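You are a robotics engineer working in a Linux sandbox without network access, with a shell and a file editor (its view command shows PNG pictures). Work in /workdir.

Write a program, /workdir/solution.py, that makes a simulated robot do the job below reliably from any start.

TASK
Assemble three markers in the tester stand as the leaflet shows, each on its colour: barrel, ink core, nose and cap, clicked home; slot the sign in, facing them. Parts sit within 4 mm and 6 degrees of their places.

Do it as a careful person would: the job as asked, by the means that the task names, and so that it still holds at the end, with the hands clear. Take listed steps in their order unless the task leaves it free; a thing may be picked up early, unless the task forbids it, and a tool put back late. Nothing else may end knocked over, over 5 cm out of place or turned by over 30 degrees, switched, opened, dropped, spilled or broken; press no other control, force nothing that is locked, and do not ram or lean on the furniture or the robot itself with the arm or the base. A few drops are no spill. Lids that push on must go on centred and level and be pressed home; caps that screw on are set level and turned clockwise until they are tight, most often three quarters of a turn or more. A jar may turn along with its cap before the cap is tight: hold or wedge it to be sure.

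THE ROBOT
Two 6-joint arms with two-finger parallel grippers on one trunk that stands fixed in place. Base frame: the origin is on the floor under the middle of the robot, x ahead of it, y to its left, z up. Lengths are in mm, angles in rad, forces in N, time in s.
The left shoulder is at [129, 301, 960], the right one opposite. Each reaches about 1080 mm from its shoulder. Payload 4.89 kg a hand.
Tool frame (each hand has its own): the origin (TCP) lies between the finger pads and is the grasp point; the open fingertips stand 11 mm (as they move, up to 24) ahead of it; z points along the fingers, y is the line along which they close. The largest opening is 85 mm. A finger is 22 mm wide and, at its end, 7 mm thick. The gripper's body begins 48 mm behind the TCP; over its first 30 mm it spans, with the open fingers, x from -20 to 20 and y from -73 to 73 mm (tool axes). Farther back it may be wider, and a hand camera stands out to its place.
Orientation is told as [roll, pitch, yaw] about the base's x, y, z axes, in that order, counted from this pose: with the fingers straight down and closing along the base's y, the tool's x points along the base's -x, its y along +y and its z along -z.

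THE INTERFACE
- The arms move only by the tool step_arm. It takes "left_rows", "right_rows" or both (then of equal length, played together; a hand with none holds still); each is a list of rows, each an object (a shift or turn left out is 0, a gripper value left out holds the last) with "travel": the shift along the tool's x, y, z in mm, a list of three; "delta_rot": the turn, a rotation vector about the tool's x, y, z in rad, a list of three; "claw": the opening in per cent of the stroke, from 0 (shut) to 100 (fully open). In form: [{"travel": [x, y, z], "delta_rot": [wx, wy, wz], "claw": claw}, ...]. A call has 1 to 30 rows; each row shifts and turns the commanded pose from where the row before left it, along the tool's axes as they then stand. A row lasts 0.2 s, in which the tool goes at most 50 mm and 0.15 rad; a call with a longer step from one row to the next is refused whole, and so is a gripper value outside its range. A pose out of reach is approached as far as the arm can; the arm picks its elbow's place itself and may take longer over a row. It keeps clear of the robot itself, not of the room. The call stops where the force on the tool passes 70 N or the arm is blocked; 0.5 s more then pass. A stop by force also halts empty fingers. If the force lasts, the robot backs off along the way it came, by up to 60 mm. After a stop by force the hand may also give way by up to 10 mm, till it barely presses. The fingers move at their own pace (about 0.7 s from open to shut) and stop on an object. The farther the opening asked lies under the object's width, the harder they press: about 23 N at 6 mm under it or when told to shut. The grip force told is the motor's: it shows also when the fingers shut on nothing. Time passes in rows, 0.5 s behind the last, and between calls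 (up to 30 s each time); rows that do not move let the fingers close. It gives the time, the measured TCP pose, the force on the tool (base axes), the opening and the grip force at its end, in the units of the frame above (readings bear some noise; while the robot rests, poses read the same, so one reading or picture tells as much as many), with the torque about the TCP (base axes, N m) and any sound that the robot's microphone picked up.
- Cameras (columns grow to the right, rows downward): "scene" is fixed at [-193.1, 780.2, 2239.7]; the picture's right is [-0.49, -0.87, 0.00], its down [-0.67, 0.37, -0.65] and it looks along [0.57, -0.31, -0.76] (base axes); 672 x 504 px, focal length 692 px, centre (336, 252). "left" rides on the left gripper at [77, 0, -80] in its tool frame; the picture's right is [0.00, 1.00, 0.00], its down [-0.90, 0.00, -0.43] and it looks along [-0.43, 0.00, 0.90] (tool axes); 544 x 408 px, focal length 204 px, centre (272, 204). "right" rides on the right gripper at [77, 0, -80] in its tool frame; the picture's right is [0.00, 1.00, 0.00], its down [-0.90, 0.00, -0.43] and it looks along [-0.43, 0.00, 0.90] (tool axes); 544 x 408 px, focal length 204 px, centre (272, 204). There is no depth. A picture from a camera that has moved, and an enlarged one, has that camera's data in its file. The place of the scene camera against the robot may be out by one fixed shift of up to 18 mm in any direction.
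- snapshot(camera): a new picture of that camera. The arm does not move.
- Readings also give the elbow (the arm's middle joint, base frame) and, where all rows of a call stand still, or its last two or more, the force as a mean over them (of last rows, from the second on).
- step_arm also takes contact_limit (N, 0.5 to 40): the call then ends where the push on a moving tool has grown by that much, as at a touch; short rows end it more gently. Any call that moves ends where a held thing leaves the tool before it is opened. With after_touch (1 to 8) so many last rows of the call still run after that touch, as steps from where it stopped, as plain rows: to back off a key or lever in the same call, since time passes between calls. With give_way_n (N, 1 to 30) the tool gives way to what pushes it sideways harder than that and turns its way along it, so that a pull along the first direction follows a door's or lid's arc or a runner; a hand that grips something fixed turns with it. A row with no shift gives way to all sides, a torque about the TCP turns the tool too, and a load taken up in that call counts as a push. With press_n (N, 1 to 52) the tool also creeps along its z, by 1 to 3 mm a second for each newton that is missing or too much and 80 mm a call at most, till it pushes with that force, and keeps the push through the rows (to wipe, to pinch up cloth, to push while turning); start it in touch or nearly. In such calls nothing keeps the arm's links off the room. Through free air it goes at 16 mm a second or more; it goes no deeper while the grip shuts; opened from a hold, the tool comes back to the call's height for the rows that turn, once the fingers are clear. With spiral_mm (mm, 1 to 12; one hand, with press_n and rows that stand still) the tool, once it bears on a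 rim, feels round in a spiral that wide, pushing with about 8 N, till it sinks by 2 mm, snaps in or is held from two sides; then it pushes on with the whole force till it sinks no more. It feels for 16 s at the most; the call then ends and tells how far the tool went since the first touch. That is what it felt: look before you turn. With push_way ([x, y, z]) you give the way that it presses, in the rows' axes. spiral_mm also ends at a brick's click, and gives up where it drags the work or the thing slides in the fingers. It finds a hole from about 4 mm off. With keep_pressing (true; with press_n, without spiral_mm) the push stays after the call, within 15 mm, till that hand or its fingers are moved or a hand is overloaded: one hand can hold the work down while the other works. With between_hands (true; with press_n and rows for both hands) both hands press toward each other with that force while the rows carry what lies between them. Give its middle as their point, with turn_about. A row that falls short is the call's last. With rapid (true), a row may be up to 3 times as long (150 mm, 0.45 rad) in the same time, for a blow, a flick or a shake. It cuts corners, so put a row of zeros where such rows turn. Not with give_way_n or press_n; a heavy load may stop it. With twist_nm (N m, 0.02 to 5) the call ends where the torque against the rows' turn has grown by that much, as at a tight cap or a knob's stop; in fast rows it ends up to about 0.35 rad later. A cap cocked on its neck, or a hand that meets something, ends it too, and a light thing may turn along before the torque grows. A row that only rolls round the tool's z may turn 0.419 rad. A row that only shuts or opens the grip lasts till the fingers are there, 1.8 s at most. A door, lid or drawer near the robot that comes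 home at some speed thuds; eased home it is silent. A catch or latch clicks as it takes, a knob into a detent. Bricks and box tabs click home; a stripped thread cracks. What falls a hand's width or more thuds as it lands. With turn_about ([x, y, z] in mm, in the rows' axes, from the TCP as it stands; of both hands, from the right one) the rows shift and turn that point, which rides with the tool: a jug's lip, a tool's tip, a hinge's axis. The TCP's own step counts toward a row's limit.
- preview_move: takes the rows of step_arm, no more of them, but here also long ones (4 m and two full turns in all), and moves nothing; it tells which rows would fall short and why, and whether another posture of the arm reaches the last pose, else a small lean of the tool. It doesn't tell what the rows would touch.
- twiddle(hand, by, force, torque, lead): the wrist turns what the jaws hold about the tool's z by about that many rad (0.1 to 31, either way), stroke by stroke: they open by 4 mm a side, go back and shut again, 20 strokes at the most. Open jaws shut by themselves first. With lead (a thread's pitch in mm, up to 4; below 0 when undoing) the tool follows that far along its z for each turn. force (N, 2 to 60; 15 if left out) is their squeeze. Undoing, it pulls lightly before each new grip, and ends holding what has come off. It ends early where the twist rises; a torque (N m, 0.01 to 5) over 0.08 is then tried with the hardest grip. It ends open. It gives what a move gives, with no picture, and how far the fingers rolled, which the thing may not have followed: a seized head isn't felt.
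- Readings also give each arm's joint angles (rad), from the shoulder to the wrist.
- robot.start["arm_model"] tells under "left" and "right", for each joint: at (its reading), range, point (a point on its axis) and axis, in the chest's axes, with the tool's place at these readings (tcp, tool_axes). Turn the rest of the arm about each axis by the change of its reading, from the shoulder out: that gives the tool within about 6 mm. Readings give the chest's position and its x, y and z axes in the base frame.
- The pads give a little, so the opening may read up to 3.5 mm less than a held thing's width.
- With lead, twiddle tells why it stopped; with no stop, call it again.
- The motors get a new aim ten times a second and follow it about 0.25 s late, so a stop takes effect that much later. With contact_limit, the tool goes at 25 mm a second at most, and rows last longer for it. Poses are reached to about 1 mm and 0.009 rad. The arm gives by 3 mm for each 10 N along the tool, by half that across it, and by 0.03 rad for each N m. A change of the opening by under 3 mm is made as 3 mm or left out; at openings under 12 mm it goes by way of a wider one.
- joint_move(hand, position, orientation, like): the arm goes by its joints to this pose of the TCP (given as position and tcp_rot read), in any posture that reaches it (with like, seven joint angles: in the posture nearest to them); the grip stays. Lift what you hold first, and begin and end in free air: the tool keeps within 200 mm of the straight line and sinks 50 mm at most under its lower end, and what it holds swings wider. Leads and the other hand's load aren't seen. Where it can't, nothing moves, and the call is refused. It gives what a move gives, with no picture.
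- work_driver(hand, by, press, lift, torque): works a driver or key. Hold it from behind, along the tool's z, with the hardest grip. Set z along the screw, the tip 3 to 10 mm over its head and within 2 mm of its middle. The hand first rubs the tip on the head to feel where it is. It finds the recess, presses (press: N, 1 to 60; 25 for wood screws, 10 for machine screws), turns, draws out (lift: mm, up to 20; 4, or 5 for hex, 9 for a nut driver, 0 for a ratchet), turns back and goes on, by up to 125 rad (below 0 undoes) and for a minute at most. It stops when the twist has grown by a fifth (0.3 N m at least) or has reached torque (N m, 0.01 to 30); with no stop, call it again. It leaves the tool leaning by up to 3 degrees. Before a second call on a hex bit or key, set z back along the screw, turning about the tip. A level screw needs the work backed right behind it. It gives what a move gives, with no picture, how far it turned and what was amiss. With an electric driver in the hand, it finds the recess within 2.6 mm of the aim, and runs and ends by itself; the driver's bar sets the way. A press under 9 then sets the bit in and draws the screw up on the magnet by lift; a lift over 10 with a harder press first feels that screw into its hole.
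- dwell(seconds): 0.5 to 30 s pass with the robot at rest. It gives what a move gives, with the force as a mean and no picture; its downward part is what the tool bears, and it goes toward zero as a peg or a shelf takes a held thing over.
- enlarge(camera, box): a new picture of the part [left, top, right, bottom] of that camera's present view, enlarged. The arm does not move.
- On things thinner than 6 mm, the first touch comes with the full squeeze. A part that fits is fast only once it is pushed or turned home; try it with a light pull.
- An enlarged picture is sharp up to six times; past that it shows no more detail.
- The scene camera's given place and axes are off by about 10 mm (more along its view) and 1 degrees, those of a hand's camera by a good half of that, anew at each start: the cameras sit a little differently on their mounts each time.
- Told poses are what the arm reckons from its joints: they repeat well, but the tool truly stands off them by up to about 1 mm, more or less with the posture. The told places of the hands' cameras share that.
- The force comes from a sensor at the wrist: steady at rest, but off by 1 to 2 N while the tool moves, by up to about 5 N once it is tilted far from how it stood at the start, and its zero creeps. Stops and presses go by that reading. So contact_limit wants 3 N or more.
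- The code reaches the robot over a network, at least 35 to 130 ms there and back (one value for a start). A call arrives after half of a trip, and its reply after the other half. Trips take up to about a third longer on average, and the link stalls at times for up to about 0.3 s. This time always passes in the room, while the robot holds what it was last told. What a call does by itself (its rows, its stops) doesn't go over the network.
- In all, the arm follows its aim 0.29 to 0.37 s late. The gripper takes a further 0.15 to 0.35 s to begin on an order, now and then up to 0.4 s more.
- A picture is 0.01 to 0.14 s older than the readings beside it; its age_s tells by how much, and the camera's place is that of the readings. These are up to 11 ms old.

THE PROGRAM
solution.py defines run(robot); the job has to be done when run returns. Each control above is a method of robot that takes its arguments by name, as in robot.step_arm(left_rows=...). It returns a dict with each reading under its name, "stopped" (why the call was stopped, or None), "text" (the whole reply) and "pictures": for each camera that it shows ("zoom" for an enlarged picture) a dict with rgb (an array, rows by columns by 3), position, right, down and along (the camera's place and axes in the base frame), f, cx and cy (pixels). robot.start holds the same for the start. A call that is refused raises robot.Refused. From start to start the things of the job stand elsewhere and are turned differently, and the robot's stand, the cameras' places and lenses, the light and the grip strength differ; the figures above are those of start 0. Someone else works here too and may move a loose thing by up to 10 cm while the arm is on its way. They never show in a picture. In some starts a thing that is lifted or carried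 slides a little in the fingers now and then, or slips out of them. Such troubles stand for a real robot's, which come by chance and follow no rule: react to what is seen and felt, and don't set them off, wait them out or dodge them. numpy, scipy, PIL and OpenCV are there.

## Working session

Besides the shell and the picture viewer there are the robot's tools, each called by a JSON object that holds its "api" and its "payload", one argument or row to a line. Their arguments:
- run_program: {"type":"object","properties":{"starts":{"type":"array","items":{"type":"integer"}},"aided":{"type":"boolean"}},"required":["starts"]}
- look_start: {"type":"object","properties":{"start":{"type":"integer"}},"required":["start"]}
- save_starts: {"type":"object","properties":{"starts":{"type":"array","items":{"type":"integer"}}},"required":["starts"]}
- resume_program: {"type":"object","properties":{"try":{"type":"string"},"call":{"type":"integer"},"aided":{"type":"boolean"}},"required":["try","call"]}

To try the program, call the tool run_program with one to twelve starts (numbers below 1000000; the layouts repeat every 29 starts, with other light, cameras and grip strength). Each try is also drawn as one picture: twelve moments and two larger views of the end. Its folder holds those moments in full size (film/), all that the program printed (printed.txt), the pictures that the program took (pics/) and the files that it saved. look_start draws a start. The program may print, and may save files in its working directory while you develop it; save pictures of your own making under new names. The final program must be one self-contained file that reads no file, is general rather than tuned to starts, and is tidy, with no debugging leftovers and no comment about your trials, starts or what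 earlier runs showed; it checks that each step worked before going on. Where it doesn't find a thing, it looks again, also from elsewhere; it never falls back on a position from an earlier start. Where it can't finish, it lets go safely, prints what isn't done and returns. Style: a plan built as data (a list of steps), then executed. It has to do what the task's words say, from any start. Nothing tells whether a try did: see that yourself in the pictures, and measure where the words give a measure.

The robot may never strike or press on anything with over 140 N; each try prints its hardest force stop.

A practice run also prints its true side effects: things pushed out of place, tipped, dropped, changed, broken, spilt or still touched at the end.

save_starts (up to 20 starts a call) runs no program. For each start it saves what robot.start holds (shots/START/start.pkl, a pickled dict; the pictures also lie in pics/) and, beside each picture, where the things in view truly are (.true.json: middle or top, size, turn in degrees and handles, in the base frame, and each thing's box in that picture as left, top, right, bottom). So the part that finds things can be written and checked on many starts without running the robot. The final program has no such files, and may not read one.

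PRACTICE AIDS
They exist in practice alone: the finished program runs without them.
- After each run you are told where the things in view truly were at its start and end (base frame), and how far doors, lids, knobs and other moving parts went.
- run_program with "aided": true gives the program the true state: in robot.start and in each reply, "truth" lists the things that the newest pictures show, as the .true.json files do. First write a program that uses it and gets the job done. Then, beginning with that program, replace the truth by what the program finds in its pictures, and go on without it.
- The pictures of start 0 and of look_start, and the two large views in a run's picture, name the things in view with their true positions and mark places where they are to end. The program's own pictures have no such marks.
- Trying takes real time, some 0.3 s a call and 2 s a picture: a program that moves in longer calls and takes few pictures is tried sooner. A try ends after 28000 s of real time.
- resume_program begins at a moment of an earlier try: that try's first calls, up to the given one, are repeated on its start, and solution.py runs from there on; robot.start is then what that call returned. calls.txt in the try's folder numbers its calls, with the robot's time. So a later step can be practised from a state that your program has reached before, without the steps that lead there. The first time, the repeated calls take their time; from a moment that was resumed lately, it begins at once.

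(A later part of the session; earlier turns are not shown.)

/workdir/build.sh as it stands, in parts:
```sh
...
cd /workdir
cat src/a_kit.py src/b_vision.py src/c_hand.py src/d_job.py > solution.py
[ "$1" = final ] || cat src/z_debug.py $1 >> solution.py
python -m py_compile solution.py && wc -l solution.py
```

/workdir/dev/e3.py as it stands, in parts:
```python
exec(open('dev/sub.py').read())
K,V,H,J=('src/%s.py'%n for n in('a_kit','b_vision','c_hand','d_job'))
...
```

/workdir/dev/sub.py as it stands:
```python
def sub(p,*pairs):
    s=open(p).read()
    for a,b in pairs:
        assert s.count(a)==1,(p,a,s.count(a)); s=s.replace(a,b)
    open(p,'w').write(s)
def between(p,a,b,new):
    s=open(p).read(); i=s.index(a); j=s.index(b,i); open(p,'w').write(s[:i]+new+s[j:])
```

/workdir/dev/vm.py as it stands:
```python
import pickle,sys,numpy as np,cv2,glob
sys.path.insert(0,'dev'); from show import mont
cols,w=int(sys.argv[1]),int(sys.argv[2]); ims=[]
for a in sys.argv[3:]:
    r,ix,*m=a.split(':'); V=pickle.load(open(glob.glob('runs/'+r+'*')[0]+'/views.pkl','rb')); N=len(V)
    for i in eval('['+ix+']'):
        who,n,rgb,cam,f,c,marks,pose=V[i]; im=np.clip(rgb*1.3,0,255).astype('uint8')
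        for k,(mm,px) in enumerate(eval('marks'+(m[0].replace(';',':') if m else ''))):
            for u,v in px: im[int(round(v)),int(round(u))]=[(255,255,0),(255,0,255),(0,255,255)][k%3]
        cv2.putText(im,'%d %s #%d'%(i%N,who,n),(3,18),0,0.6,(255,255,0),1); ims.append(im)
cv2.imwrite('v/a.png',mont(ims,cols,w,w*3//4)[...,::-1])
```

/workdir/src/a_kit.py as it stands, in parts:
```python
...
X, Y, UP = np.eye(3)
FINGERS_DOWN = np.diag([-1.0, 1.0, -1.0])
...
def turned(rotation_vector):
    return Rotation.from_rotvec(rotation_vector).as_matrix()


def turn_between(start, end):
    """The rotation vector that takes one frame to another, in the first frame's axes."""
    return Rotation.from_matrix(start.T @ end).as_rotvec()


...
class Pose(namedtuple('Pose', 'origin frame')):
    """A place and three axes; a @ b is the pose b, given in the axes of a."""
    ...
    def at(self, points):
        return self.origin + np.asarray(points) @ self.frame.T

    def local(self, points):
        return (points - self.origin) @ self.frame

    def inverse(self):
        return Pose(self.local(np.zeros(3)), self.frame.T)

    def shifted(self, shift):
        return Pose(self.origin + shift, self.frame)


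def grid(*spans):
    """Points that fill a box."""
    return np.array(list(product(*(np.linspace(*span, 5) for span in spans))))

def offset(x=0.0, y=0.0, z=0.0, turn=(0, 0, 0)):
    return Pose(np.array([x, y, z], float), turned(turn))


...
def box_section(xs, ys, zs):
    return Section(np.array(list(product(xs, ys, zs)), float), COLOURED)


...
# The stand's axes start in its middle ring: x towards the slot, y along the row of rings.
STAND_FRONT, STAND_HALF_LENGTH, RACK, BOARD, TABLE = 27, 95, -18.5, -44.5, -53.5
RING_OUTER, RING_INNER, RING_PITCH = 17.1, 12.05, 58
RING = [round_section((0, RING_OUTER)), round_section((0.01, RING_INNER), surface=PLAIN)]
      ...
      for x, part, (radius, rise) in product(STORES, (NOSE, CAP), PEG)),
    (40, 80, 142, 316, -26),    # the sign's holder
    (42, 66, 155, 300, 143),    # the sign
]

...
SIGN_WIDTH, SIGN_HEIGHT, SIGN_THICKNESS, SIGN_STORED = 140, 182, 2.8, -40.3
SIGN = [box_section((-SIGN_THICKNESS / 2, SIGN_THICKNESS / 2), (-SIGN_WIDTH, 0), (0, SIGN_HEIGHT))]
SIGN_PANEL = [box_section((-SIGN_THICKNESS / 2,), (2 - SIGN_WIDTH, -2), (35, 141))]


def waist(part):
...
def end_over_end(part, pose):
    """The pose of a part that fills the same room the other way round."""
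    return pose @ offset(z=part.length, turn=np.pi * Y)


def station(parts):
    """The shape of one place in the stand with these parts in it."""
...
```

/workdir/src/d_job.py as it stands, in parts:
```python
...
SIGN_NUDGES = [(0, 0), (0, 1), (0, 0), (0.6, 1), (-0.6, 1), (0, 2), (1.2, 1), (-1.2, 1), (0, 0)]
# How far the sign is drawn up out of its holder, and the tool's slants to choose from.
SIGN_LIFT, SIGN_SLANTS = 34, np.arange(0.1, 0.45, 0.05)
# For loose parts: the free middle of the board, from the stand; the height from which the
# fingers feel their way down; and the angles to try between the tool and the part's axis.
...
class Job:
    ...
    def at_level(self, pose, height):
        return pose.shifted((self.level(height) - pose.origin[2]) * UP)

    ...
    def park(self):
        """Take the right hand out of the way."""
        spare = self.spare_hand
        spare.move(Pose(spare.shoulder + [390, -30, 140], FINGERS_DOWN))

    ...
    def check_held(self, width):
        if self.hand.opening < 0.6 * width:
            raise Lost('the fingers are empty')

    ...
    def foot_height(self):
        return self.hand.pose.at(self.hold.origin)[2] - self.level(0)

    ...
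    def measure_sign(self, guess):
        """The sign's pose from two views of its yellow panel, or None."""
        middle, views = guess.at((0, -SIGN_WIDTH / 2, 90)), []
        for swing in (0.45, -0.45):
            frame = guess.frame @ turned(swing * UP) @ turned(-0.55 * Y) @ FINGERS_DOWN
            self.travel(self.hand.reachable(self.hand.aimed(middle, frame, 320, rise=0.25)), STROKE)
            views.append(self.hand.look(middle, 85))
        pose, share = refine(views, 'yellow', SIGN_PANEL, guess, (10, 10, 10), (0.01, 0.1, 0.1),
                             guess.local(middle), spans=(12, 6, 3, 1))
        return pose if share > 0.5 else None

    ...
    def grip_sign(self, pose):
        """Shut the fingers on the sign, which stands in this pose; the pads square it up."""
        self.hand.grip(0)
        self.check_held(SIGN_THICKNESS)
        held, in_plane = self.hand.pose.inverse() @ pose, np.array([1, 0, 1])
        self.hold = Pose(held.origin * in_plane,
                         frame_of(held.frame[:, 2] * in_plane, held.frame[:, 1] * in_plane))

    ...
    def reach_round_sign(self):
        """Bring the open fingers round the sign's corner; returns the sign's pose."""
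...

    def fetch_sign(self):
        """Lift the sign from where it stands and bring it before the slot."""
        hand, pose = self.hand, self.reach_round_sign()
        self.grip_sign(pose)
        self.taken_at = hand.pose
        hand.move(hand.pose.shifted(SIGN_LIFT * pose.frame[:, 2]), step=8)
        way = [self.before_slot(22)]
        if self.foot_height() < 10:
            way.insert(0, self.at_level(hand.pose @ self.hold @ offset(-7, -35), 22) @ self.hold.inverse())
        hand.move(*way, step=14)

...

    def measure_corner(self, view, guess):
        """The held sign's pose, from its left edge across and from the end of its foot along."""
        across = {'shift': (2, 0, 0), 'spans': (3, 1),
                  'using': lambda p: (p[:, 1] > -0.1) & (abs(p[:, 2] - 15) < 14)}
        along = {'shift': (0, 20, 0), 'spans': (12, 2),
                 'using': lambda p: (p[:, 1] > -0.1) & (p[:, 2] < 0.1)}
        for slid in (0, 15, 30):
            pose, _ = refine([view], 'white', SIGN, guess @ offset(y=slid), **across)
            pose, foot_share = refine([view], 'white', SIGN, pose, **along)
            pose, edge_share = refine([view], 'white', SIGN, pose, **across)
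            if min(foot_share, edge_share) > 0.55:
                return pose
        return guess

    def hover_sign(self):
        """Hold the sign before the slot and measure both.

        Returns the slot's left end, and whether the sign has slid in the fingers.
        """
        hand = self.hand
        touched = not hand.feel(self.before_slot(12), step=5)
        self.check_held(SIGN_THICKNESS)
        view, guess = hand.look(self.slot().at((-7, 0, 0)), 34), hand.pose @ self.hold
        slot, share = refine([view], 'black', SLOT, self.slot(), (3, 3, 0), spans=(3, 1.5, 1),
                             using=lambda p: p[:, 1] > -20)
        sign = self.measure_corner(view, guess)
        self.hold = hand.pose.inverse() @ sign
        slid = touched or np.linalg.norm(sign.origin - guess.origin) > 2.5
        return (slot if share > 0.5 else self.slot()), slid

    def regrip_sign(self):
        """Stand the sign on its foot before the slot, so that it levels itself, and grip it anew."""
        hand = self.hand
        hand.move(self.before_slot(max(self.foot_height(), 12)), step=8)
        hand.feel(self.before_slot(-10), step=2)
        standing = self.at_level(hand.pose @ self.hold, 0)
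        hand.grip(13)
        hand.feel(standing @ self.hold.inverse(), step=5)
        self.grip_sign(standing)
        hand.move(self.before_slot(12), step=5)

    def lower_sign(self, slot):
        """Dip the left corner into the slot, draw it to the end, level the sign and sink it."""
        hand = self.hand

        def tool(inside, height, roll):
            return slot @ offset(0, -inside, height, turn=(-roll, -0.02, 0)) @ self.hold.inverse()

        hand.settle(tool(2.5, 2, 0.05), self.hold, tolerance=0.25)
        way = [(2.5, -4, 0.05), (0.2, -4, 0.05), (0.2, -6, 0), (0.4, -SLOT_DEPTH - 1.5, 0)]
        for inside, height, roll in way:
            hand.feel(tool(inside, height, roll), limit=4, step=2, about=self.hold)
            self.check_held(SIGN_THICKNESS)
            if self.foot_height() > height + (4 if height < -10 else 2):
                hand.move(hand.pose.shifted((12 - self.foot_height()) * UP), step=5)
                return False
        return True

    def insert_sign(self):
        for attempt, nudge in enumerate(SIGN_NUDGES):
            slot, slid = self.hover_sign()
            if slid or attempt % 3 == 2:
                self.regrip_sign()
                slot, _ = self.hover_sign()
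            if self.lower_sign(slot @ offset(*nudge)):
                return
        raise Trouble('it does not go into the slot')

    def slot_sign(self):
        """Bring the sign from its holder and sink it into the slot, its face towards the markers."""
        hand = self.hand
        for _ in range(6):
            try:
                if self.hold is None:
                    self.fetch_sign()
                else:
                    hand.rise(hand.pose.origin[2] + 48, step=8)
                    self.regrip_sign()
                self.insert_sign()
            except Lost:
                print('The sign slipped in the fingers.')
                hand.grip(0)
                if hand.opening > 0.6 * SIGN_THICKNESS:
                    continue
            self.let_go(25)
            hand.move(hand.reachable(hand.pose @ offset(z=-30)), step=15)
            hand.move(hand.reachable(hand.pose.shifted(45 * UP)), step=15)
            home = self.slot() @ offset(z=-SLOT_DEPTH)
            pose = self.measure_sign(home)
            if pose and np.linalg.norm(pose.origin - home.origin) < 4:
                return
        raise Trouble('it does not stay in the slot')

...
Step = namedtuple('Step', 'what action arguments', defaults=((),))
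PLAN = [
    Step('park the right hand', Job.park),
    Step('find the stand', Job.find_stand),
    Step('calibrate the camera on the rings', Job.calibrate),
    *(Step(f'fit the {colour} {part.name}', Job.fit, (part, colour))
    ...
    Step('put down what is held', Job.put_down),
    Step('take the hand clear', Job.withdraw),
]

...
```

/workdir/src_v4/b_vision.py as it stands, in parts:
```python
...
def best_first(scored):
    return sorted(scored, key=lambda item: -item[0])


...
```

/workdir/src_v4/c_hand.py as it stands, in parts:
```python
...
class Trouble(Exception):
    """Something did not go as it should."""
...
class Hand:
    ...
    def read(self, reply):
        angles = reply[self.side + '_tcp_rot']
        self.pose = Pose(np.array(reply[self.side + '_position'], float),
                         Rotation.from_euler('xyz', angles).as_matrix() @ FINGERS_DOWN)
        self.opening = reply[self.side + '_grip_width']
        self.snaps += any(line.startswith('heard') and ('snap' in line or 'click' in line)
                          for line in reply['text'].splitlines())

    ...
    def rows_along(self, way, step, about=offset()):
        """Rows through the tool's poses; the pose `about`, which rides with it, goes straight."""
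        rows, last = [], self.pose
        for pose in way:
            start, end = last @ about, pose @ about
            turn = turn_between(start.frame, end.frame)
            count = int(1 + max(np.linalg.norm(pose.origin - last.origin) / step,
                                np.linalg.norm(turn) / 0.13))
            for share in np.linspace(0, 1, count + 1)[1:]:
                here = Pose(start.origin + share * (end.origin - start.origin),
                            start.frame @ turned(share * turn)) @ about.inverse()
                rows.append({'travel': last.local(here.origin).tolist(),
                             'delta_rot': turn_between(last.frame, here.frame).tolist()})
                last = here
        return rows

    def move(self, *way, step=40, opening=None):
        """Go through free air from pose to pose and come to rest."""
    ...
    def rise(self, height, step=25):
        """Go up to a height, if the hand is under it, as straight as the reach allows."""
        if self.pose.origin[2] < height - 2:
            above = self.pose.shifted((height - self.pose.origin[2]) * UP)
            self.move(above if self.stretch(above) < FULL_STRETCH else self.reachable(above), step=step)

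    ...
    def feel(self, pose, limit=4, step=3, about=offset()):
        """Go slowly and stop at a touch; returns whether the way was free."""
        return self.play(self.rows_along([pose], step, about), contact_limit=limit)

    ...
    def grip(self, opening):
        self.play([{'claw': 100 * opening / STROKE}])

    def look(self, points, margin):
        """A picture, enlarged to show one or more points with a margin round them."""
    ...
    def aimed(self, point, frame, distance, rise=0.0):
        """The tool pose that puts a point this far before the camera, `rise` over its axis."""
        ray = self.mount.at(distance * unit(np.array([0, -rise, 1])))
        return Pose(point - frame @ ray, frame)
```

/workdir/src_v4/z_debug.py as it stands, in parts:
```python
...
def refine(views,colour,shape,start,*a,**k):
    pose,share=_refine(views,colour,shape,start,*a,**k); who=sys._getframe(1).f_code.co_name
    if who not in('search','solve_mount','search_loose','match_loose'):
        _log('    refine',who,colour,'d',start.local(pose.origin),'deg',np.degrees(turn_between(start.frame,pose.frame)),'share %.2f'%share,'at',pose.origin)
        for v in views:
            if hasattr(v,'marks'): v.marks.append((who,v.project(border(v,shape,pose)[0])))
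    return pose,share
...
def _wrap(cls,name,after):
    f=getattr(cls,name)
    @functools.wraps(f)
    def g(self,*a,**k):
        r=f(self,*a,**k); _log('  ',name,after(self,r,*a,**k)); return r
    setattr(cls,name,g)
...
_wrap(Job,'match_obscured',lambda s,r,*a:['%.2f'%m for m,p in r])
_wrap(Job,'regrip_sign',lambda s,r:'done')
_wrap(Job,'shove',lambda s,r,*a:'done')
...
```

```bash
cd /workdir && python - <<'EOF'
exec(open('dev/sub.py').read())
sub('src/a_kit.py',
("""        return Pose(self.origin + shift, self.frame)
""","""        return Pose(self.origin + shift, self.frame)

    def towards(self, other, share):
        return Pose(self.origin + share * (other.origin - self.origin),
                    self.frame @ turned(share * turn_between(self.frame, other.frame)))
"""),
("""SIGN_PANEL = [box_section((-SIGN_THICKNESS / 2,), (2 - SIGN_WIDTH, -2), (35, 141))]
""","""SIGN_PANEL = [box_section((-SIGN_THICKNESS / 2,), (2 - SIGN_WIDTH, -2), (35, 141))]
SIGN_MIDDLE, SIGN_FOOT = (0, -SIGN_WIDTH / 2, 90), [(0, 0, 0), (0, -SIGN_WIDTH, 0)]
"""))
sub('src/c_hand.py',
("""            turn = turn_between(start.frame, end.frame)
            count = int(1 + max(np.linalg.norm(pose.origin - last.origin) / step,
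                                np.linalg.norm(turn) / 0.13))
            for share in np.linspace(0, 1, count + 1)[1:]:
                here = Pose(start.origin + share * (end.origin - start.origin),
                            start.frame @ turned(share * turn)) @ about.inverse()
""","""            count = int(1 + max(np.linalg.norm(pose.origin - last.origin) / step,
                                np.linalg.norm(turn_between(start.frame, end.frame)) / 0.13))
            for share in np.linspace(0, 1, count + 1)[1:]:
                here = start.towards(end, share) @ about.inverse()
"""))
sub('src/d_job.py',
("""# How far the sign is drawn up out of its holder, and the tool's slants to choose from.
SIGN_LIFT, SIGN_SLANTS = 34, np.arange(0.1, 0.45, 0.05)
""","""# The height of the sign's foot while it is carried, the way it goes between two looks at it,
# and the tool's slants to choose from.
SIGN_CARRIED, SIGN_LEG, SIGN_SLANTS = 12, 34, np.arange(0.1, 0.45, 0.05)
SIGN_LIFT = SIGN_CARRIED - SIGN_STORED
"""),
("""        middle, views = guess.at((0, -SIGN_WIDTH / 2, 90)), []
""","""        middle, views = guess.at(SIGN_MIDDLE), []
"""),
("""                             guess.local(middle), spans=(12, 6, 3, 1))
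""","""                             SIGN_MIDDLE, spans=(12, 6, 3, 1))
"""))
between('src/d_job.py','    def fetch_sign(self):','    def measure_corner','''    def watch_sign(self, guess):
        """The sign's pose in the plane of a guess, as the right hand's camera sees it, or None."""
        view, fits = self.spare_hand.look(guess.at(SIGN_MIDDLE), 120), []
        for roll, y, z in product((0, 0.16, -0.16, 0.32), (0, 18, -18), (0, -18, -36, 18)):
            start = guess @ offset(0, y, z + SIGN_HEIGHT, turn=roll * X) @ offset(z=-SIGN_HEIGHT)
            pose, share = refine([view], 'yellow', SIGN_PANEL, start, (0, 10, 10), (0.1, 0, 0),
                                 SIGN_MIDDLE, spans=(12, 6, 3, 1.5))
            fits.append((share, pose))
            if share > 0.7:
                break
        share, pose = best_first(fits)[0]
        return pose if share > 0.4 else None

    def post_watch(self, pose):
        """Point the right hand's camera at the sign's way, and true it on the sign in this pose."""
        spare = self.spare_hand
        frame = self.stand.frame @ turned(0.7 * UP) @ turned(-0.8 * Y) @ FINGERS_DOWN
        spare.move(spare.aimed(self.slot().at(60 * UP), frame, 620, rise=0.1))
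        seen = self.watch_sign(pose)
        if seen:
            spare.mount = spare.pose.inverse() @ pose @ seen.inverse() @ spare.pose @ spare.mount

    def sign_sag(self):
        """How far the held sign's foot has sunk in the fingers; a margin if that is not seen."""
        self.check_held(SIGN_THICKNESS)
        guess = self.hand.pose @ self.hold
        seen = self.watch_sign(guess)
        return max(guess.at(SIGN_FOOT)[:, 2].min() - seen.at(SIGN_FOOT)[:, 2].min(), 0) if seen else 15

    def regrip_sign(self, tool):
        """Set the sign down, so that it levels itself, and grip it anew with the tool at a pose."""
        hand = self.hand
        hand.feel(tool.shifted(-10 * UP), step=2)
        hand.grip(13)
        hand.feel(tool, step=5)
        self.grip_sign(tool @ self.hold)

    def lift_sign(self):
        """Take the sign and draw it up until its foot is clear of the holder."""
        hand, pose = self.hand, self.reach_round_sign()
        self.post_watch(pose)
        self.grip_sign(pose)
        self.taken_at = hand.pose
        for _ in range(4):
            hand.move(self.taken_at.shifted(SIGN_LIFT * pose.frame[:, 2]), step=8)
            if self.foot_height() - self.sign_sag() > HOLDER + 2:
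                return
            self.regrip_sign(self.taken_at)
        raise Trouble('it does not come out of its holder')

    def before_slot(self, height):
        """The tool's pose that holds the sign just before the slot, with its foot at a height."""
        return self.slot() @ offset(-14, -3, height, turn=-0.04 * Y) @ self.hold.inverse()

    def carry_sign(self):
        """Take the sign before the slot in short legs, the higher the more it is seen to sag."""
        hand = self.hand
        for _ in range(16):
            goal = self.before_slot(SIGN_CARRIED + self.sign_sag())
            hand.rise(goal.origin[2], step=8)
            way = np.linalg.norm(goal.origin - hand.pose.origin)
            if hand.feel(hand.pose.towards(goal, SIGN_LEG / max(way, SIGN_LEG)), step=5) and way < SIGN_LEG:
                return
        raise Trouble('its way to the slot is barred')

''')
sub('src/a_kit.py',
("""STAND_FRONT, STAND_HALF_LENGTH, RACK, BOARD, TABLE = 27, 95, -18.5, -44.5, -53.5
""","""STAND_FRONT, STAND_HALF_LENGTH = 27, 95
RACK, HOLDER, BOARD, TABLE = -18.5, -26, -44.5, -53.5
"""),
("""    (40, 80, 142, 316, -26),    # the sign's holder
    (42, 66, 155, 300, 143),    # the sign
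""","""    (40, 80, 142, 316, HOLDER),     # the sign's holder
    (42, 66, 155, 300, 143),        # the sign
"""))
sub('src/d_job.py',
("""from its left edge across and from the end of its foot along.\"\"\"""","""from its left edge across and its foot's end along, or None.\"\"\""""),
("""                return pose
        return guess

    def hover_sign""","""                return pose
        return None

    def hover_sign"""),
("""self.before_slot(12), step=5)
        self.check_held(SIGN_THICKNESS)
        view""","""self.before_slot(SIGN_CARRIED), step=5)
        self.check_held(SIGN_THICKNESS)
        view"""),
("""        self.hold = hand.pose.inverse() @ sign
        slid = touched or np.linalg.norm(sign.origin - guess.origin) > 2.5
""","""        slid = touched or sign is None or np.linalg.norm(sign.origin - guess.origin) > 2.5
        self.hold = hand.pose.inverse() @ (sign or guess)
"""),
("""hand.move(hand.pose.shifted((12 - self.foot_height()) * UP), step=5)""","""hand.move(hand.pose.shifted((SIGN_CARRIED - self.foot_height()) * UP), step=5)"""),
("""                self.regrip_sign()
                slot, _ = self.hover_sign()
""","""                self.regrip_sign(self.at_level(self.hand.pose @ self.hold, 0) @ self.hold.inverse())
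                slot, _ = self.hover_sign()
"""),
("""                    self.fetch_sign()
                else:
                    hand.rise(hand.pose.origin[2] + 48, step=8)
                    self.regrip_sign()
                self.insert_sign()
""","""                    self.lift_sign()
                self.carry_sign()
                self.insert_sign()
"""),
("""step=15)
            home = self.slot()""","""step=15)
            self.park()
            home = self.slot()"""),
("""    Step('take the hand clear', Job.withdraw),
""","""    Step('park the right hand', Job.park),
    Step('take the left hand clear', Job.withdraw),
"""))
between('src/d_job.py','    def regrip_sign(self):','    def lower_sign','')
sub('src/z_debug.py',("_wrap(Job,'regrip_sign',lambda s,r:'done')","_wrap(Job,'regrip_sign',lambda s,r,t:'done')\n_wrap(Job,'sign_sag',lambda s,r:'%.1f foot %.1f'%(r,s.foot_height()))"))
EOF
cat > dev/signonly.py <<'EOF'
PLAN=[s for s in PLAN if not s.what.startswith(('fit','check'))]
EOF
./build.sh dev/signonly.py; sed -n '/def measure_corner/,/the end/p' src/d_job.py
```

```text
1580 solution.py
    def measure_corner(self, view, guess):
        """The held sign's pose, from its left edge across and its foot's end along, or None."""
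        across = {'shift': (2, 0, 0), 'spans': (3, 1),
                  'using': lambda p: (p[:, 1] > -0.1) & (abs(p[:, 2] - 15) < 14)}
        along = {'shift': (0, 20, 0), 'spans': (12, 2),
                 'using': lambda p: (p[:, 1] > -0.1) & (p[:, 2] < 0.1)}
        for slid in (0, 15, 30):
            pose, _ = refine([view], 'white', SIGN, guess @ offset(y=slid), **across)
            pose, foot_share = refine([view], 'white', SIGN, pose, **along)
            pose, edge_share = refine([view], 'white', SIGN, pose, **across)
            if min(foot_share, edge_share) > 0.55:
                return pose
        return None

    def hover_sign(self):
        """Hold the sign before the slot and measure both.

        Returns the slot's left end, and whether the sign has slid in the fingers.
        """
        hand = self.hand
        touched = not hand.feel(self.before_slot(SIGN_CARRIED), step=5)
        self.check_held(SIGN_THICKNESS)
        view, guess = hand.look(self.slot().at((-7, 0, 0)), 34), hand.pose @ self.hold
        slot, share = refine([view], 'black', SLOT, self.slot(), (3, 3, 0), spans=(3, 1.5, 1),
                             using=lambda p: p[:, 1] > -20)
        sign = self.measure_corner(view, guess)
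        slid = touched or sign is None or np.linalg.norm(sign.origin - guess.origin) > 2.5
        self.hold = hand.pose.inverse() @ (sign or guess)
        return (slot if share > 0.5 else self.slot()), slid

    def lower_sign(self, slot):
        """Dip the left corner into the slot, draw it to the end, level the sign and sink it."""
```

{"api": "run_program", "payload": {
  "starts": [106,110,55],
  "aided": true
}}

```text
start 106: the program ran to its end; ended at 103 s after 67 calls; force stops 0; side effects: none; picture: runs/032_start106/film.png
truly, at the start (base frame, mm): red marker barrel middle [870.0, 450.0, 796.0], turned -90.0 degrees; red ink core middle [795.0, 530.0, 800.0], turned -90.0 degrees; green marker barrel middle [720.0, 450.0, 796.0], turned -90.0 degrees; green ink core middle [870.0, 530.0, 800.0], turned -90.0 degrees; blue marker barrel middle [795.0, 450.0, 796.0], turned -90.0 degrees; blue ink core middle [720.0, 530.0, 800.0], turned -90.0 degrees; tester sign middle [946.0, 477.0, 844.0], turned -90.0 degrees; red marker nose middle [870.0, 50.0, 783.0], turned -90.0 degrees; red jumbo cap middle [720.0, -30.0, 782.0], turned -90.0 degrees; green marker nose middle [795.0, 50.0, 783.0], turned -90.0 degrees; green jumbo cap middle [870.0, -30.0, 782.0], turned -90.0 degrees; blue marker nose middle [720.0, 50.0, 783.0], turned -90.0 degrees; blue jumbo cap middle [795.0, -30.0, 782.0], turned -90.0 degrees; marker kit board middle [835.0, 250.0, 757.0], turned -90.0 degrees
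truly, at the end (base frame, mm): red marker barrel middle [870.0, 450.0, 796.0], turned -90.0 degrees; red ink core middle [795.0, 530.0, 800.0], turned -90.0 degrees; green marker barrel middle [720.0, 450.0, 796.0], turned -90.0 degrees; green ink core middle [870.0, 530.0, 800.0], turned -90.0 degrees; blue marker barrel middle [795.0, 450.0, 796.0], turned -90.0 degrees; blue ink core middle [720.0, 530.0, 800.0], turned -90.0 degrees; tester sign middle [944.0, 251.0, 854.0], turned -90.0 degrees; red marker nose middle [870.0, 50.0, 783.0], turned -90.0 degrees; red jumbo cap middle [720.0, -30.0, 782.0], turned -90.0 degrees; green marker nose middle [795.0, 50.0, 783.0], turned -90.0 degrees; green jumbo cap middle [870.0, -30.0, 782.0], turned -90.0 degrees; blue marker nose middle [720.0, 50.0, 783.0], turned -90.0 degrees; blue jumbo cap middle [795.0, -30.0, 782.0], turned -90.0 degrees; marker kit board middle [835.0, 250.0, 757.0], turned -90.0 degrees; tester stand middle [913.0, 250.0, 771.0], turned -90.0 degrees
All steps done.

start 110: the program ran to its end; ended at 110 s after 72 calls; force stops 0; side effects: none; picture: runs/032_start110/film.png
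truly, at the start (base frame, mm): red marker barrel middle [870.0, 500.0, 796.0], turned -90.0 degrees; red ink core middle [795.0, 580.0, 800.0], turned -90.0 degrees; green marker barrel middle [720.0, 500.0, 796.0], turned -90.0 degrees; green ink core middle [870.0, 580.0, 800.0], turned -90.0 degrees; blue marker barrel middle [795.0, 500.0, 796.0], turned -90.0 degrees; blue ink core middle [720.0, 580.0, 800.0], turned -90.0 degrees; tester sign middle [946.0, 527.0, 844.0], turned -90.0 degrees; red marker nose middle [870.0, 100.0, 783.0], turned -90.0 degrees; red jumbo cap middle [720.0, 20.0, 782.0], turned -90.0 degrees; green marker nose middle [795.0, 100.0, 783.0], turned -90.0 degrees; green jumbo cap middle [870.0, 20.0, 782.0], turned -90.0 degrees; blue marker nose middle [720.0, 100.0, 783.0], turned -90.0 degrees; blue jumbo cap middle [795.0, 20.0, 782.0], turned -90.0 degrees; marker kit board middle [835.0, 300.0, 757.0], turned -90.0 degrees
truly, at the end (base frame, mm): red marker barrel middle [870.0, 500.0, 796.0], turned -90.0 degrees; red ink core middle [795.0, 580.0, 800.0], turned -90.0 degrees; green marker barrel middle [720.0, 500.0, 796.0], turned -90.0 degrees; green ink core middle [870.0, 580.0, 800.0], turned -90.0 degrees; blue marker barrel middle [795.0, 500.0, 796.0], turned -90.0 degrees; blue ink core middle [720.0, 580.0, 800.0], turned -90.0 degrees; tester sign middle [944.0, 301.0, 854.0], turned -90.0 degrees; red marker nose middle [870.0, 100.0, 783.0], turned -90.0 degrees; red jumbo cap middle [720.0, 20.0, 782.0], turned -90.0 degrees; green marker nose middle [795.0, 100.0, 783.0], turned -90.0 degrees; green jumbo cap middle [870.0, 20.0, 782.0], turned -90.0 degrees; blue marker nose middle [720.0, 100.0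, 783.0], turned -90.0 degrees; blue jumbo cap middle [795.0, 20.0, 782.0], turned -90.0 degrees; marker kit board middle [835.0, 300.0, 757.0], turned -90.0 degrees; tester stand middle [913.0, 300.0, 771.0], turned -90.0 degrees
All steps done.

start 55: the program ran to its end; ended at 111 s after 76 calls; force stops 0; side effects: none; picture: runs/032_start55/film.png
truly, at the start (base frame, mm): red marker barrel middle [820.0, 450.0, 796.0], turned -90.0 degrees; red ink core middle [745.0, 530.0, 800.0], turned -90.0 degrees; green marker barrel middle [670.0, 450.0, 796.0], turned -90.0 degrees; green ink core middle [820.0, 530.0, 800.0], turned -90.0 degrees; blue marker barrel middle [745.0, 450.0, 796.0], turned -90.0 degrees; blue ink core middle [670.0, 530.0, 800.0], turned -90.0 degrees; tester sign middle [896.0, 477.0, 844.0], turned -90.0 degrees; red marker nose middle [820.0, 50.0, 783.0], turned -90.0 degrees; red jumbo cap middle [670.0, -30.0, 782.0], turned -90.0 degrees; green marker nose middle [745.0, 50.0, 783.0], turned -90.0 degrees; green jumbo cap middle [820.0, -30.0, 782.0], turned -90.0 degrees; blue marker nose middle [670.0, 50.0, 783.0], turned -90.0 degrees; blue jumbo cap middle [745.0, -30.0, 782.0], turned -90.0 degrees; marker kit board middle [785.0, 250.0, 757.0], turned -90.0 degrees
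truly, at the end (base frame, mm): red marker barrel middle [820.0, 450.0, 796.0], turned -90.0 degrees; red ink core middle [745.0, 530.0, 800.0], turned -90.0 degrees; green marker barrel middle [670.0, 450.0, 796.0], turned -90.0 degrees; green ink core middle [820.0, 530.0, 800.0], turned -90.0 degrees; blue marker barrel middle [745.0, 450.0, 796.0], turned -90.0 degrees; blue ink core middle [670.0, 530.0, 800.0], turned -90.0 degrees; tester sign middle [895.0, 251.0, 854.0], turned -90.0 degrees; red marker nose middle [820.0, 50.0, 783.0], turned -90.0 degrees; red jumbo cap middle [670.0, -30.0, 782.0], turned -90.0 degrees; green marker nose middle [745.0, 50.0, 783.0], turned -90.0 degrees; green jumbo cap middle [820.0, -30.0, 782.0], turned -90.0 degrees; blue marker nose middle [670.0, 50.0, 783.0], turned -90.0 degrees; blue jumbo cap middle [745.0, -30.0, 782.0], turned -90.0 degrees; marker kit board middle [785.0, 250.0, 757.0], turned -90.0 degrees; tester stand middle [863.0, 250.0, 771.0], turned -90.0 degrees
All steps done.
```

```bash
cd /workdir && for s in 106 110 55; do echo == $s; sed -n '/look .* watch_sign/,$p' runs/032_start$s/log.txt | grep -v TRUTH | grep -v ' look ' | cut -c1-150 | head -46; done; python dev/vm.py 3 520 "032_start110:11,12,14,16,18,19"
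```

```text
== 106
  53.7 #32     refine watch_sign yellow d [ 0.    4.49 13.59] deg [ 0.38 -0.   -0.  ] share 0.91 at [951.06 551.95 766.18]
  55.3 #33    grip 0 w 2.9 f 19.9
  57.8 #35     refine watch_sign yellow d [ 0.    0.5  -0.39] deg [-0.11  0.   -0.  ] share 0.90 at [948.58 548.12 804.63]
  57.8 #35    sign_sag 0.1 foot 11.5
  57.8 #36     refine watch_sign yellow d [ 0.    0.48 -0.36] deg [-0.11  0.   -0.  ] share 0.90 at [948.58 548.1  804.67]
  57.8 #36    sign_sag 0.1 foot 11.5
  60.1 #37    feel True err [0.41 0.04 0.39] F [ 0.   0.3 -0.7] w 2.9
  60.1 #38     refine watch_sign yellow d [ 0.    0.54 -0.42] deg [-0.11  0.   -0.  ] share 0.91 at [946.98 514.26 805.1 ]
  60.1 #38    sign_sag 0.1 foot 12.0
  62.3 #39    feel True err [ 0.18 -0.86  0.34] F [-0.2  0.2 -0.4] w 2.9
  62.3 #40     refine watch_sign yellow d [ 0.    0.97 -0.67] deg [-0.12  0.   -0.  ] share 0.87 at [945.1  479.89 805.26]
  62.3 #40    sign_sag 0.4 foot 12.4
  64.5 #41    feel True err [-0.47 -0.17 -1.23] F [ 0.  -0.4 -0.3] w 2.9
  64.5 #42     refine watch_sign yellow d [-0.    0.74 -0.4 ] deg [-0.08  0.   -0.  ] share 0.85 at [941.17 445.28 804.22]
  64.5 #42    sign_sag 0.4 foot 11.1
  66.7 #43    feel True err [-0.69 -0.36  0.64] F [-0.1 -0.1  0.1] w 2.9
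  66.7 #44     refine watch_sign yellow d [-0.    0.91 -0.63] deg [-0.08  0.   -0.  ] share 0.77 at [938.49 411.15 804.98]
  66.7 #44    sign_sag 0.6 foot 12.1
  68.9 #45    feel True err [0.47 0.45 0.09] F [-0.1  0.  -0.5] w 2.9
  68.9 #46     refine watch_sign yellow d [-0.    0.78 -0.51] deg [-0.12  0.   -0.  ] share 0.73 at [935.88 377.54 805.34]
  68.9 #46    sign_sag 0.5 foot 12.3
  71.1 #47    feel True err [-0.58 -0.46 -0.49] F [-0.1  0.1 -0.4] w 2.9
  71.1 #48     refine watch_sign yellow d [-0.    0.91 -0.77] deg [-0.16  0.   -0.  ] share 0.75 at [933.29 343.27 804.69]
  71.1 #48    sign_sag 0.7 foot 11.9
  72.9 #49    feel True err [ 0.64 -0.53 -0.21] F [ 0.2  0.  -0.3] w 2.9
  73.8 #50    feel True err [-0.76  0.27  0.52] F [-0.1 -0.3 -0.1] w 2.9
  73.8 #51     refine hover_sign black d [ 0.17  0.46 -0.  ] deg [-0.  0.  0.] share 1.00 at [945.91 320.9  793.5 ]
  73.8 #51     refine measure_corner white d [-0.08  0.   -0.  ] deg [-0.  0. -0.] share 0.94 at [931.65 318.08 806.1 ]
  73.8 #51     refine measure_corner white d [-0.   -1.02 -0.  ] deg [ 0. -0. -0.] share 1.00 at [931.65 317.07 806.1 ]
  73.8 #51     refine measure_corner white d [-0.  0.  0.] deg [-0.  0. -0.] share 1.00 at [931.65 317.07 806.1 ]
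  75.4 #52    settle err [ 0.06  0.18 -0.42] deg [0.14 0.14 0.2 ] stretch 800
  76.7 #53    feel True err [0.25 0.23 0.25] F [-0.3 -0.4  0. ] w 2.9
  77.8 #54    feel True err [-0.25 -0.37 -0.25] F [ 0.  -0.8  0.1] w 2.9
  79.3 #55    feel True err [-0.06 -0.1   0.43] F [ 0.2 -1.5 -0.4] w 2.9
  82.6 #56    feel True err [ 0.04 -0.3   0.63] F [-0.8 -1.7  2.3] w 2.9
  82.6 #56    lower_sign True foot -30.8
  83.9 #57    grip 25 w 24.8 f 0.1
  98.0 #64     refine measure_sign yellow d [-0.02  0.77 -0.91] deg [ 0.09 -1.1   0.09] share 1.00 at [945.72 321.2  762.59]
== 110
  56.6 #34     refine watch_sign yellow d [ 0.   -8.97  8.37] deg [-0.58 -0.   -0.  ] share 0.61 at [951.36 588.36 760.76]
  56.6 #34     refine watch_sign yellow d [  0.   -10.72 -10.2 ] deg [-1.17 -0.   -0.  ] share 0.24 at [953.64 586.58 724.26]
  56.6 #34     refine watch_sign yellow d [ 0.   -8.73 -3.53] deg [-0.07 -0.   -0.  ] share 0.42 at [954.35 588.55 712.95]
  56.6 #34     refine watch_sign yellow d [ 0.   -8.98 -9.62] deg [-0.59 -0.   -0.  ] share 0.60 at [951.36 588.35 760.77]
  56.6 #34     refine watch_sign yellow d [ 0.   -0.06  9.02] deg [ 0.09 -0.    0.  ] share 0.27 at [951.36 615.28 761.38]
  56.6 #34     refine watch_sign yellow d [ 0.   12.12  5.97] deg [ 8.47 -0.    0.  ] share 0.06 at [952.68 627.43 740.36]
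  56.6 #34     refine watch_sign yellow d [ 0.   -1.32 -3.35] deg [ 0.05 -0.   -0.  ] share 0.23 at [954.37 613.96 713.1 ]
  56.6 #34     refine watch_sign yellow d [ 0.   -2.82 -8.97] deg [ 0.08 -0.    0.  ] share 0.30 at [951.35 612.52 761.39]
  56.6 #34     refine watch_sign yellow d [0.   9.02 8.38] deg [-0.58 -0.   -0.  ] share 0.61 at [951.36 588.35 760.76]
  56.6 #34     refine watch_sign yellow d [  0.     5.84 -10.49] deg [-1.78 -0.   -0.  ] share 0.24 at [953.66 585.14 723.97]
  56.6 #34     refine watch_sign yellow d [ 0.    9.23 -3.53] deg [-0.07 -0.   -0.  ] share 0.42 at [954.35 588.51 712.94]
  56.6 #34     refine watch_sign yellow d [ 0.    9.01 -9.62] deg [-0.59 -0.   -0.  ] share 0.60 at [951.36 588.35 760.77]
  56.6 #34     refine watch_sign yellow d [ 0.   37.88 35.71] deg [21.67 -0.   -0.  ] share 0.09 at [949.25 658.07 795.87]
  56.6 #34     refine watch_sign yellow d [  0.   -40.91 -17.49] deg [-9.19 -0.   -0.  ] share 0.42 at [954.35 588.68 713.01]
  56.6 #34     refine watch_sign yellow d [-0.   -6.95 13.64] deg [6.05 0.   0.  ] share 0.09 at [953.25 617.26 731.09]
  56.6 #34     refine watch_sign yellow d [  0.   -16.86  -8.76] deg [-9.1 -0.   0. ] share 0.28 at [951.35 611.08 761.36]
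  56.6 #34     refine watch_sign yellow d [ 0.   20.85 15.59] deg [10.35 -0.   -0.  ] share 0.05 at [950.66 662.44 773.33]
  56.6 #34     refine watch_sign yellow d [ 0.   15.51  2.02] deg [ 4.9 -0.  -0. ] share 0.06 at [952.67 659.3  741.14]
  56.6 #34     refine watch_sign yellow d [  0.   -28.52  -1.17] deg [-9.1 -0.   0. ] share 0.23 at [954.38 616.31 713.08]
  56.6 #34     refine watch_sign yellow d [  0.   -15.44  -8.72] deg [-8.96 -0.    0.  ] share 0.26 at [951.36 630.48 761.6 ]
  56.6 #34     refine watch_sign yellow d [  0.   -18.69   9.17] deg [-9.71 -0.   -0.  ] share 0.60 at [951.36 588.41 760.78]
  56.6 #34     refine watch_sign yellow d [  0.   -23.24 -20.4 ] deg [-9.22 -0.   -0.  ] share 0.43 at [954.35 588.59 712.96]
  56.6 #34     refine watch_sign yellow d [  0.   -20.38  -2.62] deg [-9.22 -0.   -0.  ] share 0.42 at [954.35 588.58 712.97]
  56.6 #34     refine watch_sign yellow d [  0.   -21.58  -8.6 ] deg [-9.73 -0.   -0.  ] share 0.61 at [951.36 588.39 760.78]
  56.6 #34     refine watch_sign yellow d [ 0.   18.76  9.14] deg [ 8.56 -0.   -0.  ] share 0.60 at [951.36 588.31 760.75]
  56.6 #34     refine watch_sign yellow d [ 0.   15.9  26.91] deg [ 8.56 -0.   -0.  ] share 0.60 at [951.36 588.32 760.74]
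  56.6 #34     refine watch_sign yellow d [-0.    5.95 -3.93] deg [ 2.26  0.   -0.  ] share 0.13 at [954.27 573.53 713.99]
  56.6 #34     refine watch_sign yellow d [ 0.   17.13 24.08] deg [ 8.9 -0.  -0. ] share 0.37 at [949.31 589.12 793.69]
  56.6 #34     refine watch_sign yellow d [0.   0.99 6.27] deg [ 8.56 -0.   -0.  ] share 0.60 at [951.36 588.32 760.74]
  56.6 #34     refine watch_sign yellow d [ 0.   -1.87 24.04] deg [ 8.56 -0.   -0.  ] share 0.60 at [951.36 588.33 760.74]
  56.6 #34     refine watch_sign yellow d [ 0.   -2.42  2.27] deg [ 7.  0. -0.] share 0.21 at [953.82 584.27 721.42]
  56.6 #34     refine watch_sign yellow d [-0.   -3.4  16.64] deg [5.45 0.   0.  ] share 0.13 at [949.56 585.66 789.63]
  56.6 #34     refine watch_sign yellow d [ 0.   36.53 12.01] deg [ 8.56 -0.   -0.  ] share 0.60 at [951.36 588.31 760.75]
  56.6 #34     refine watch_sign yellow d [ 0.   33.71 29.8 ] deg [ 8.6 -0.  -0. ] share 0.60 at [951.36 588.37 760.76]
  56.6 #34     refine watch_sign yellow d [ 0.   25.   -3.14] deg [ 2.82  0.   -0.  ] share 0.18 at [954.41 574.46 711.74]
  56.6 #34     refine watch_sign yellow d [ -0.   -29.98 -15.65] deg [-17.69   0.    -0.  ] share 0.09 at [951.2  518.24 762.11]
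  56.6 #34     refine watch_sign yellow d [-0.   37.01 20.2 ] deg [13.9  0.  -0. ] share 0.09 at [949.5  683.39 792.28]
  56.6 #34     refine watch_sign yellow d [  0.   -13.24  -1.95] deg [-3.55 -0.   -0.  ] share 0.06 at [952.87 642.61 737.6 ]
  56.6 #34     refine watch_sign yellow d [  0.   -28.96 -16.52] deg [-10.53  -0.    -0.  ] share 0.09 at [955.15 632.23 700.91]
  56.6 #34     refine watch_sign yellow d [ 0.   26.92 18.13] deg [12.2 -0.  -0. ] share 0.08 at [948.69 674.49 805.13]
  56.6 #34     refine watch_sign yellow d [ 0.   20.13 26.12] deg [14.01 -0.   -0.  ] share 0.09 at [949.49 683.51 792.59]
  56.6 #34     refine watch_sign yellow d [ 0.   18.26 20.41] deg [13.09 -0.   -0.  ] share 0.12 at [950.98 683.5  768.64]
  56.6 #34     refine watch_sign yellow d [ -0.    11.91 -24.92] deg [-12.56  -0.     0.  ] share 0.16 at [954.92 691.67 705.72]
  56.6 #34     refine watch_sign yellow d [ 0.   10.92 24.  ] deg [12.2  0.  -0. ] share 0.08 at [948.66 675.45 805.67]
  56.6 #34     refine watch_sign yellow d [-0.    9.4  21.49] deg [12.87  0.   -0.  ] share 0.13 at [949.91 638.77 784.88]
  56.6 #34     refine watch_sign yellow d [  0.   -25.38  -6.35] deg [-5.16  0.   -0.  ] share 0.09 at [953.34 614.45 729.65]
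== 55
  49.3 #30     refine watch_sign yellow d [-0.   -7.72  5.41] deg [0.04 0.   0.  ] share 0.93 at [902.88 539.91 758.31]
  50.9 #31    grip 0 w 2.8 f 24.9
  53.3 #33     refine watch_sign yellow d [0.   1.51 6.16] deg [ 0.46  0.   -0.  ] share 0.37 at [898.95 548.39 811.14]
  53.3 #33     refine watch_sign yellow d [-0.    1.27  0.6 ] deg [ 0.17  0.   -0.  ] share 0.96 at [900.52 548.08 787.63]
  53.3 #33    sign_sag 17.4 foot 11.0
  53.3 #34     refine watch_sign yellow d [ 0.    0.98 16.05] deg [ 0.13  0.   -0.  ] share 0.48 at [898.29 547.9  821.01]
  53.3 #34     refine watch_sign yellow d [-0.    1.22  0.54] deg [ 0.14  0.   -0.  ] share 0.96 at [900.52 548.03 787.58]
  53.3 #34    sign_sag 17.4 foot 11.0
  57.2 #36    feel True err [-0.67 -0.25  0.22] F [0.  0.5 0.1] w 2.8
  57.2 #37     refine watch_sign yellow d [0.   1.63 2.59] deg [ 0.43  0.   -0.  ] share 0.37 at [896.69 514.41 825.88]
  57.2 #37     refine watch_sign yellow d [-0.    1.36  0.56] deg [ 0.15  0.   -0.  ] share 0.96 at [898.02 514.07 805.89]
  57.2 #37    sign_sag 17.4 foot 29.3
  59.3 #38    feel True err [-0.09 -0.55 -0.24] F [0.2 0.8 0.1] w 2.8
  59.3 #39     refine watch_sign yellow d [ 0.    1.15 15.92] deg [ 0.18  0.   -0.  ] share 0.49 at [893.9  479.46 838.98]
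  59.3 #39     refine watch_sign yellow d [-0.    1.17  0.41] deg [ 0.09  0.   -0.  ] share 0.95 at [896.13 479.38 805.54]
  59.3 #39    sign_sag 17.6 foot 29.1
  61.5 #40    feel True err [ 0.1  -0.05  0.87] F [-0.3  0.7  0.1] w 2.8
  61.5 #41     refine watch_sign yellow d [ 0.    1.54 15.76] deg [ 0.17 -0.   -0.  ] share 0.47 at [890.64 446.14 839.78]
  61.5 #41     refine watch_sign yellow d [-0.    1.55  0.14] deg [ 0.09  0.   -0.  ] share 0.95 at [892.48 446.12 806.2 ]
  61.5 #41    sign_sag 17.9 foot 30.0
  63.6 #42    feel True err [-0.07 -0.75 -1.19] F [0.1 0.7 0.2] w 2.8
  63.6 #43     refine watch_sign yellow d [ 0.    1.99 15.94] deg [ 0.17  0.   -0.  ] share 0.39 at [888.73 411.89 838.75]
  63.6 #43     refine watch_sign yellow d [-0.    1.91  0.22] deg [ 0.05  0.   -0.  ] share 0.86 at [890.58 411.78 805.08]
  63.6 #43    sign_sag 17.8 foot 28.8
  65.7 #44    feel True err [-0.68 -0.05 -0.17] F [0.1 0.8 0.2] w 2.8
  65.7 #45     refine watch_sign yellow d [ 0.    1.3  15.71] deg [-0.04  0.   -0.  ] share 0.36 at [884.73 377.73 838.74]
  65.7 #45     refine watch_sign yellow d [-0.    1.29  0.27] deg [-0.05  0.   -0.  ] share 0.83 at [886.17 377.83 805.33]
  65.7 #45    sign_sag 17.6 foot 29.0
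  67.8 #46    feel True err [-0.08 -0.23  0.44] F [0.  0.5 0.3] w 2.8
  67.8 #47     refine watch_sign yellow d [ 0.    1.69 15.58] deg [ 0.06 -0.   -0.  ] share 0.34 at [883.24 343.93 839.41]
  67.8 #47     refine watch_sign yellow d [-0.    1.65  0.08] deg [-0.01  0.   -0.  ] share 0.78 at [884.68 343.99 805.94]
  67.8 #47    sign_sag 17.9 foot 29.8
  69.5 #48    feel True err [-0.55  0.11  0.27] F [0.3 0.6 0.2] w 2.8
  71.1 #49    feel False err [-0.05 -0.39  4.46] F [0.2 0.4 1.4] w 2.8
  71.1 #50     refine hover_sign black d [ 0.5  0.9 -0. ] deg [-0.  0.  0.] share 1.00 at [897.05 321.51 794.  ]
  71.1 #50     refine measure_corner white d [-0.09  0.   -0.  ] deg [-0. -0.  0.] share 1.00 at [883.2  317.07 810.47]
  71.1 #50     refine measure_corner white d [ 0.    6.28 -0.  ] deg [ 0. -0. -0.] share 1.00 at [883.24 323.35 810.46]
  71.1 #50     refine measure_corner white d [-0.06  0.    0.  ] deg [-0.  0.  0.] share 1.00 at [883.18 323.35 810.46]
  72.6 #51    feel False err [ 0.1   0.1  26.46] F [0.1 0.3 1.7] w 2.8
  73.8 #52    grip 13 w 12.8 f 0.1
  75.3 #53    feel True err [0.1  0.1  0.06] F [0.  0.4 0.8] w 12.8
  76.5 #54    grip 0 w 2.8 f 24.3
  76.5 #54    regrip_sign done
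  77.8 #55    feel True err [ 0.46 -0.11  0.  ] F [-0.2  0.7  0. ] w 2.8
  77.8 #56     refine hover_sign black d [ 0.33  0.75 -0.  ] deg [-0.  0.  0.] share 1.00 at [896.88 321.36 794.  ]
  77.8 #56     refine measure_corner white d [ 0.  0. -0.] deg [-0.  0.  0.] share 0.54 at [883.47 317.63 806.05]
```

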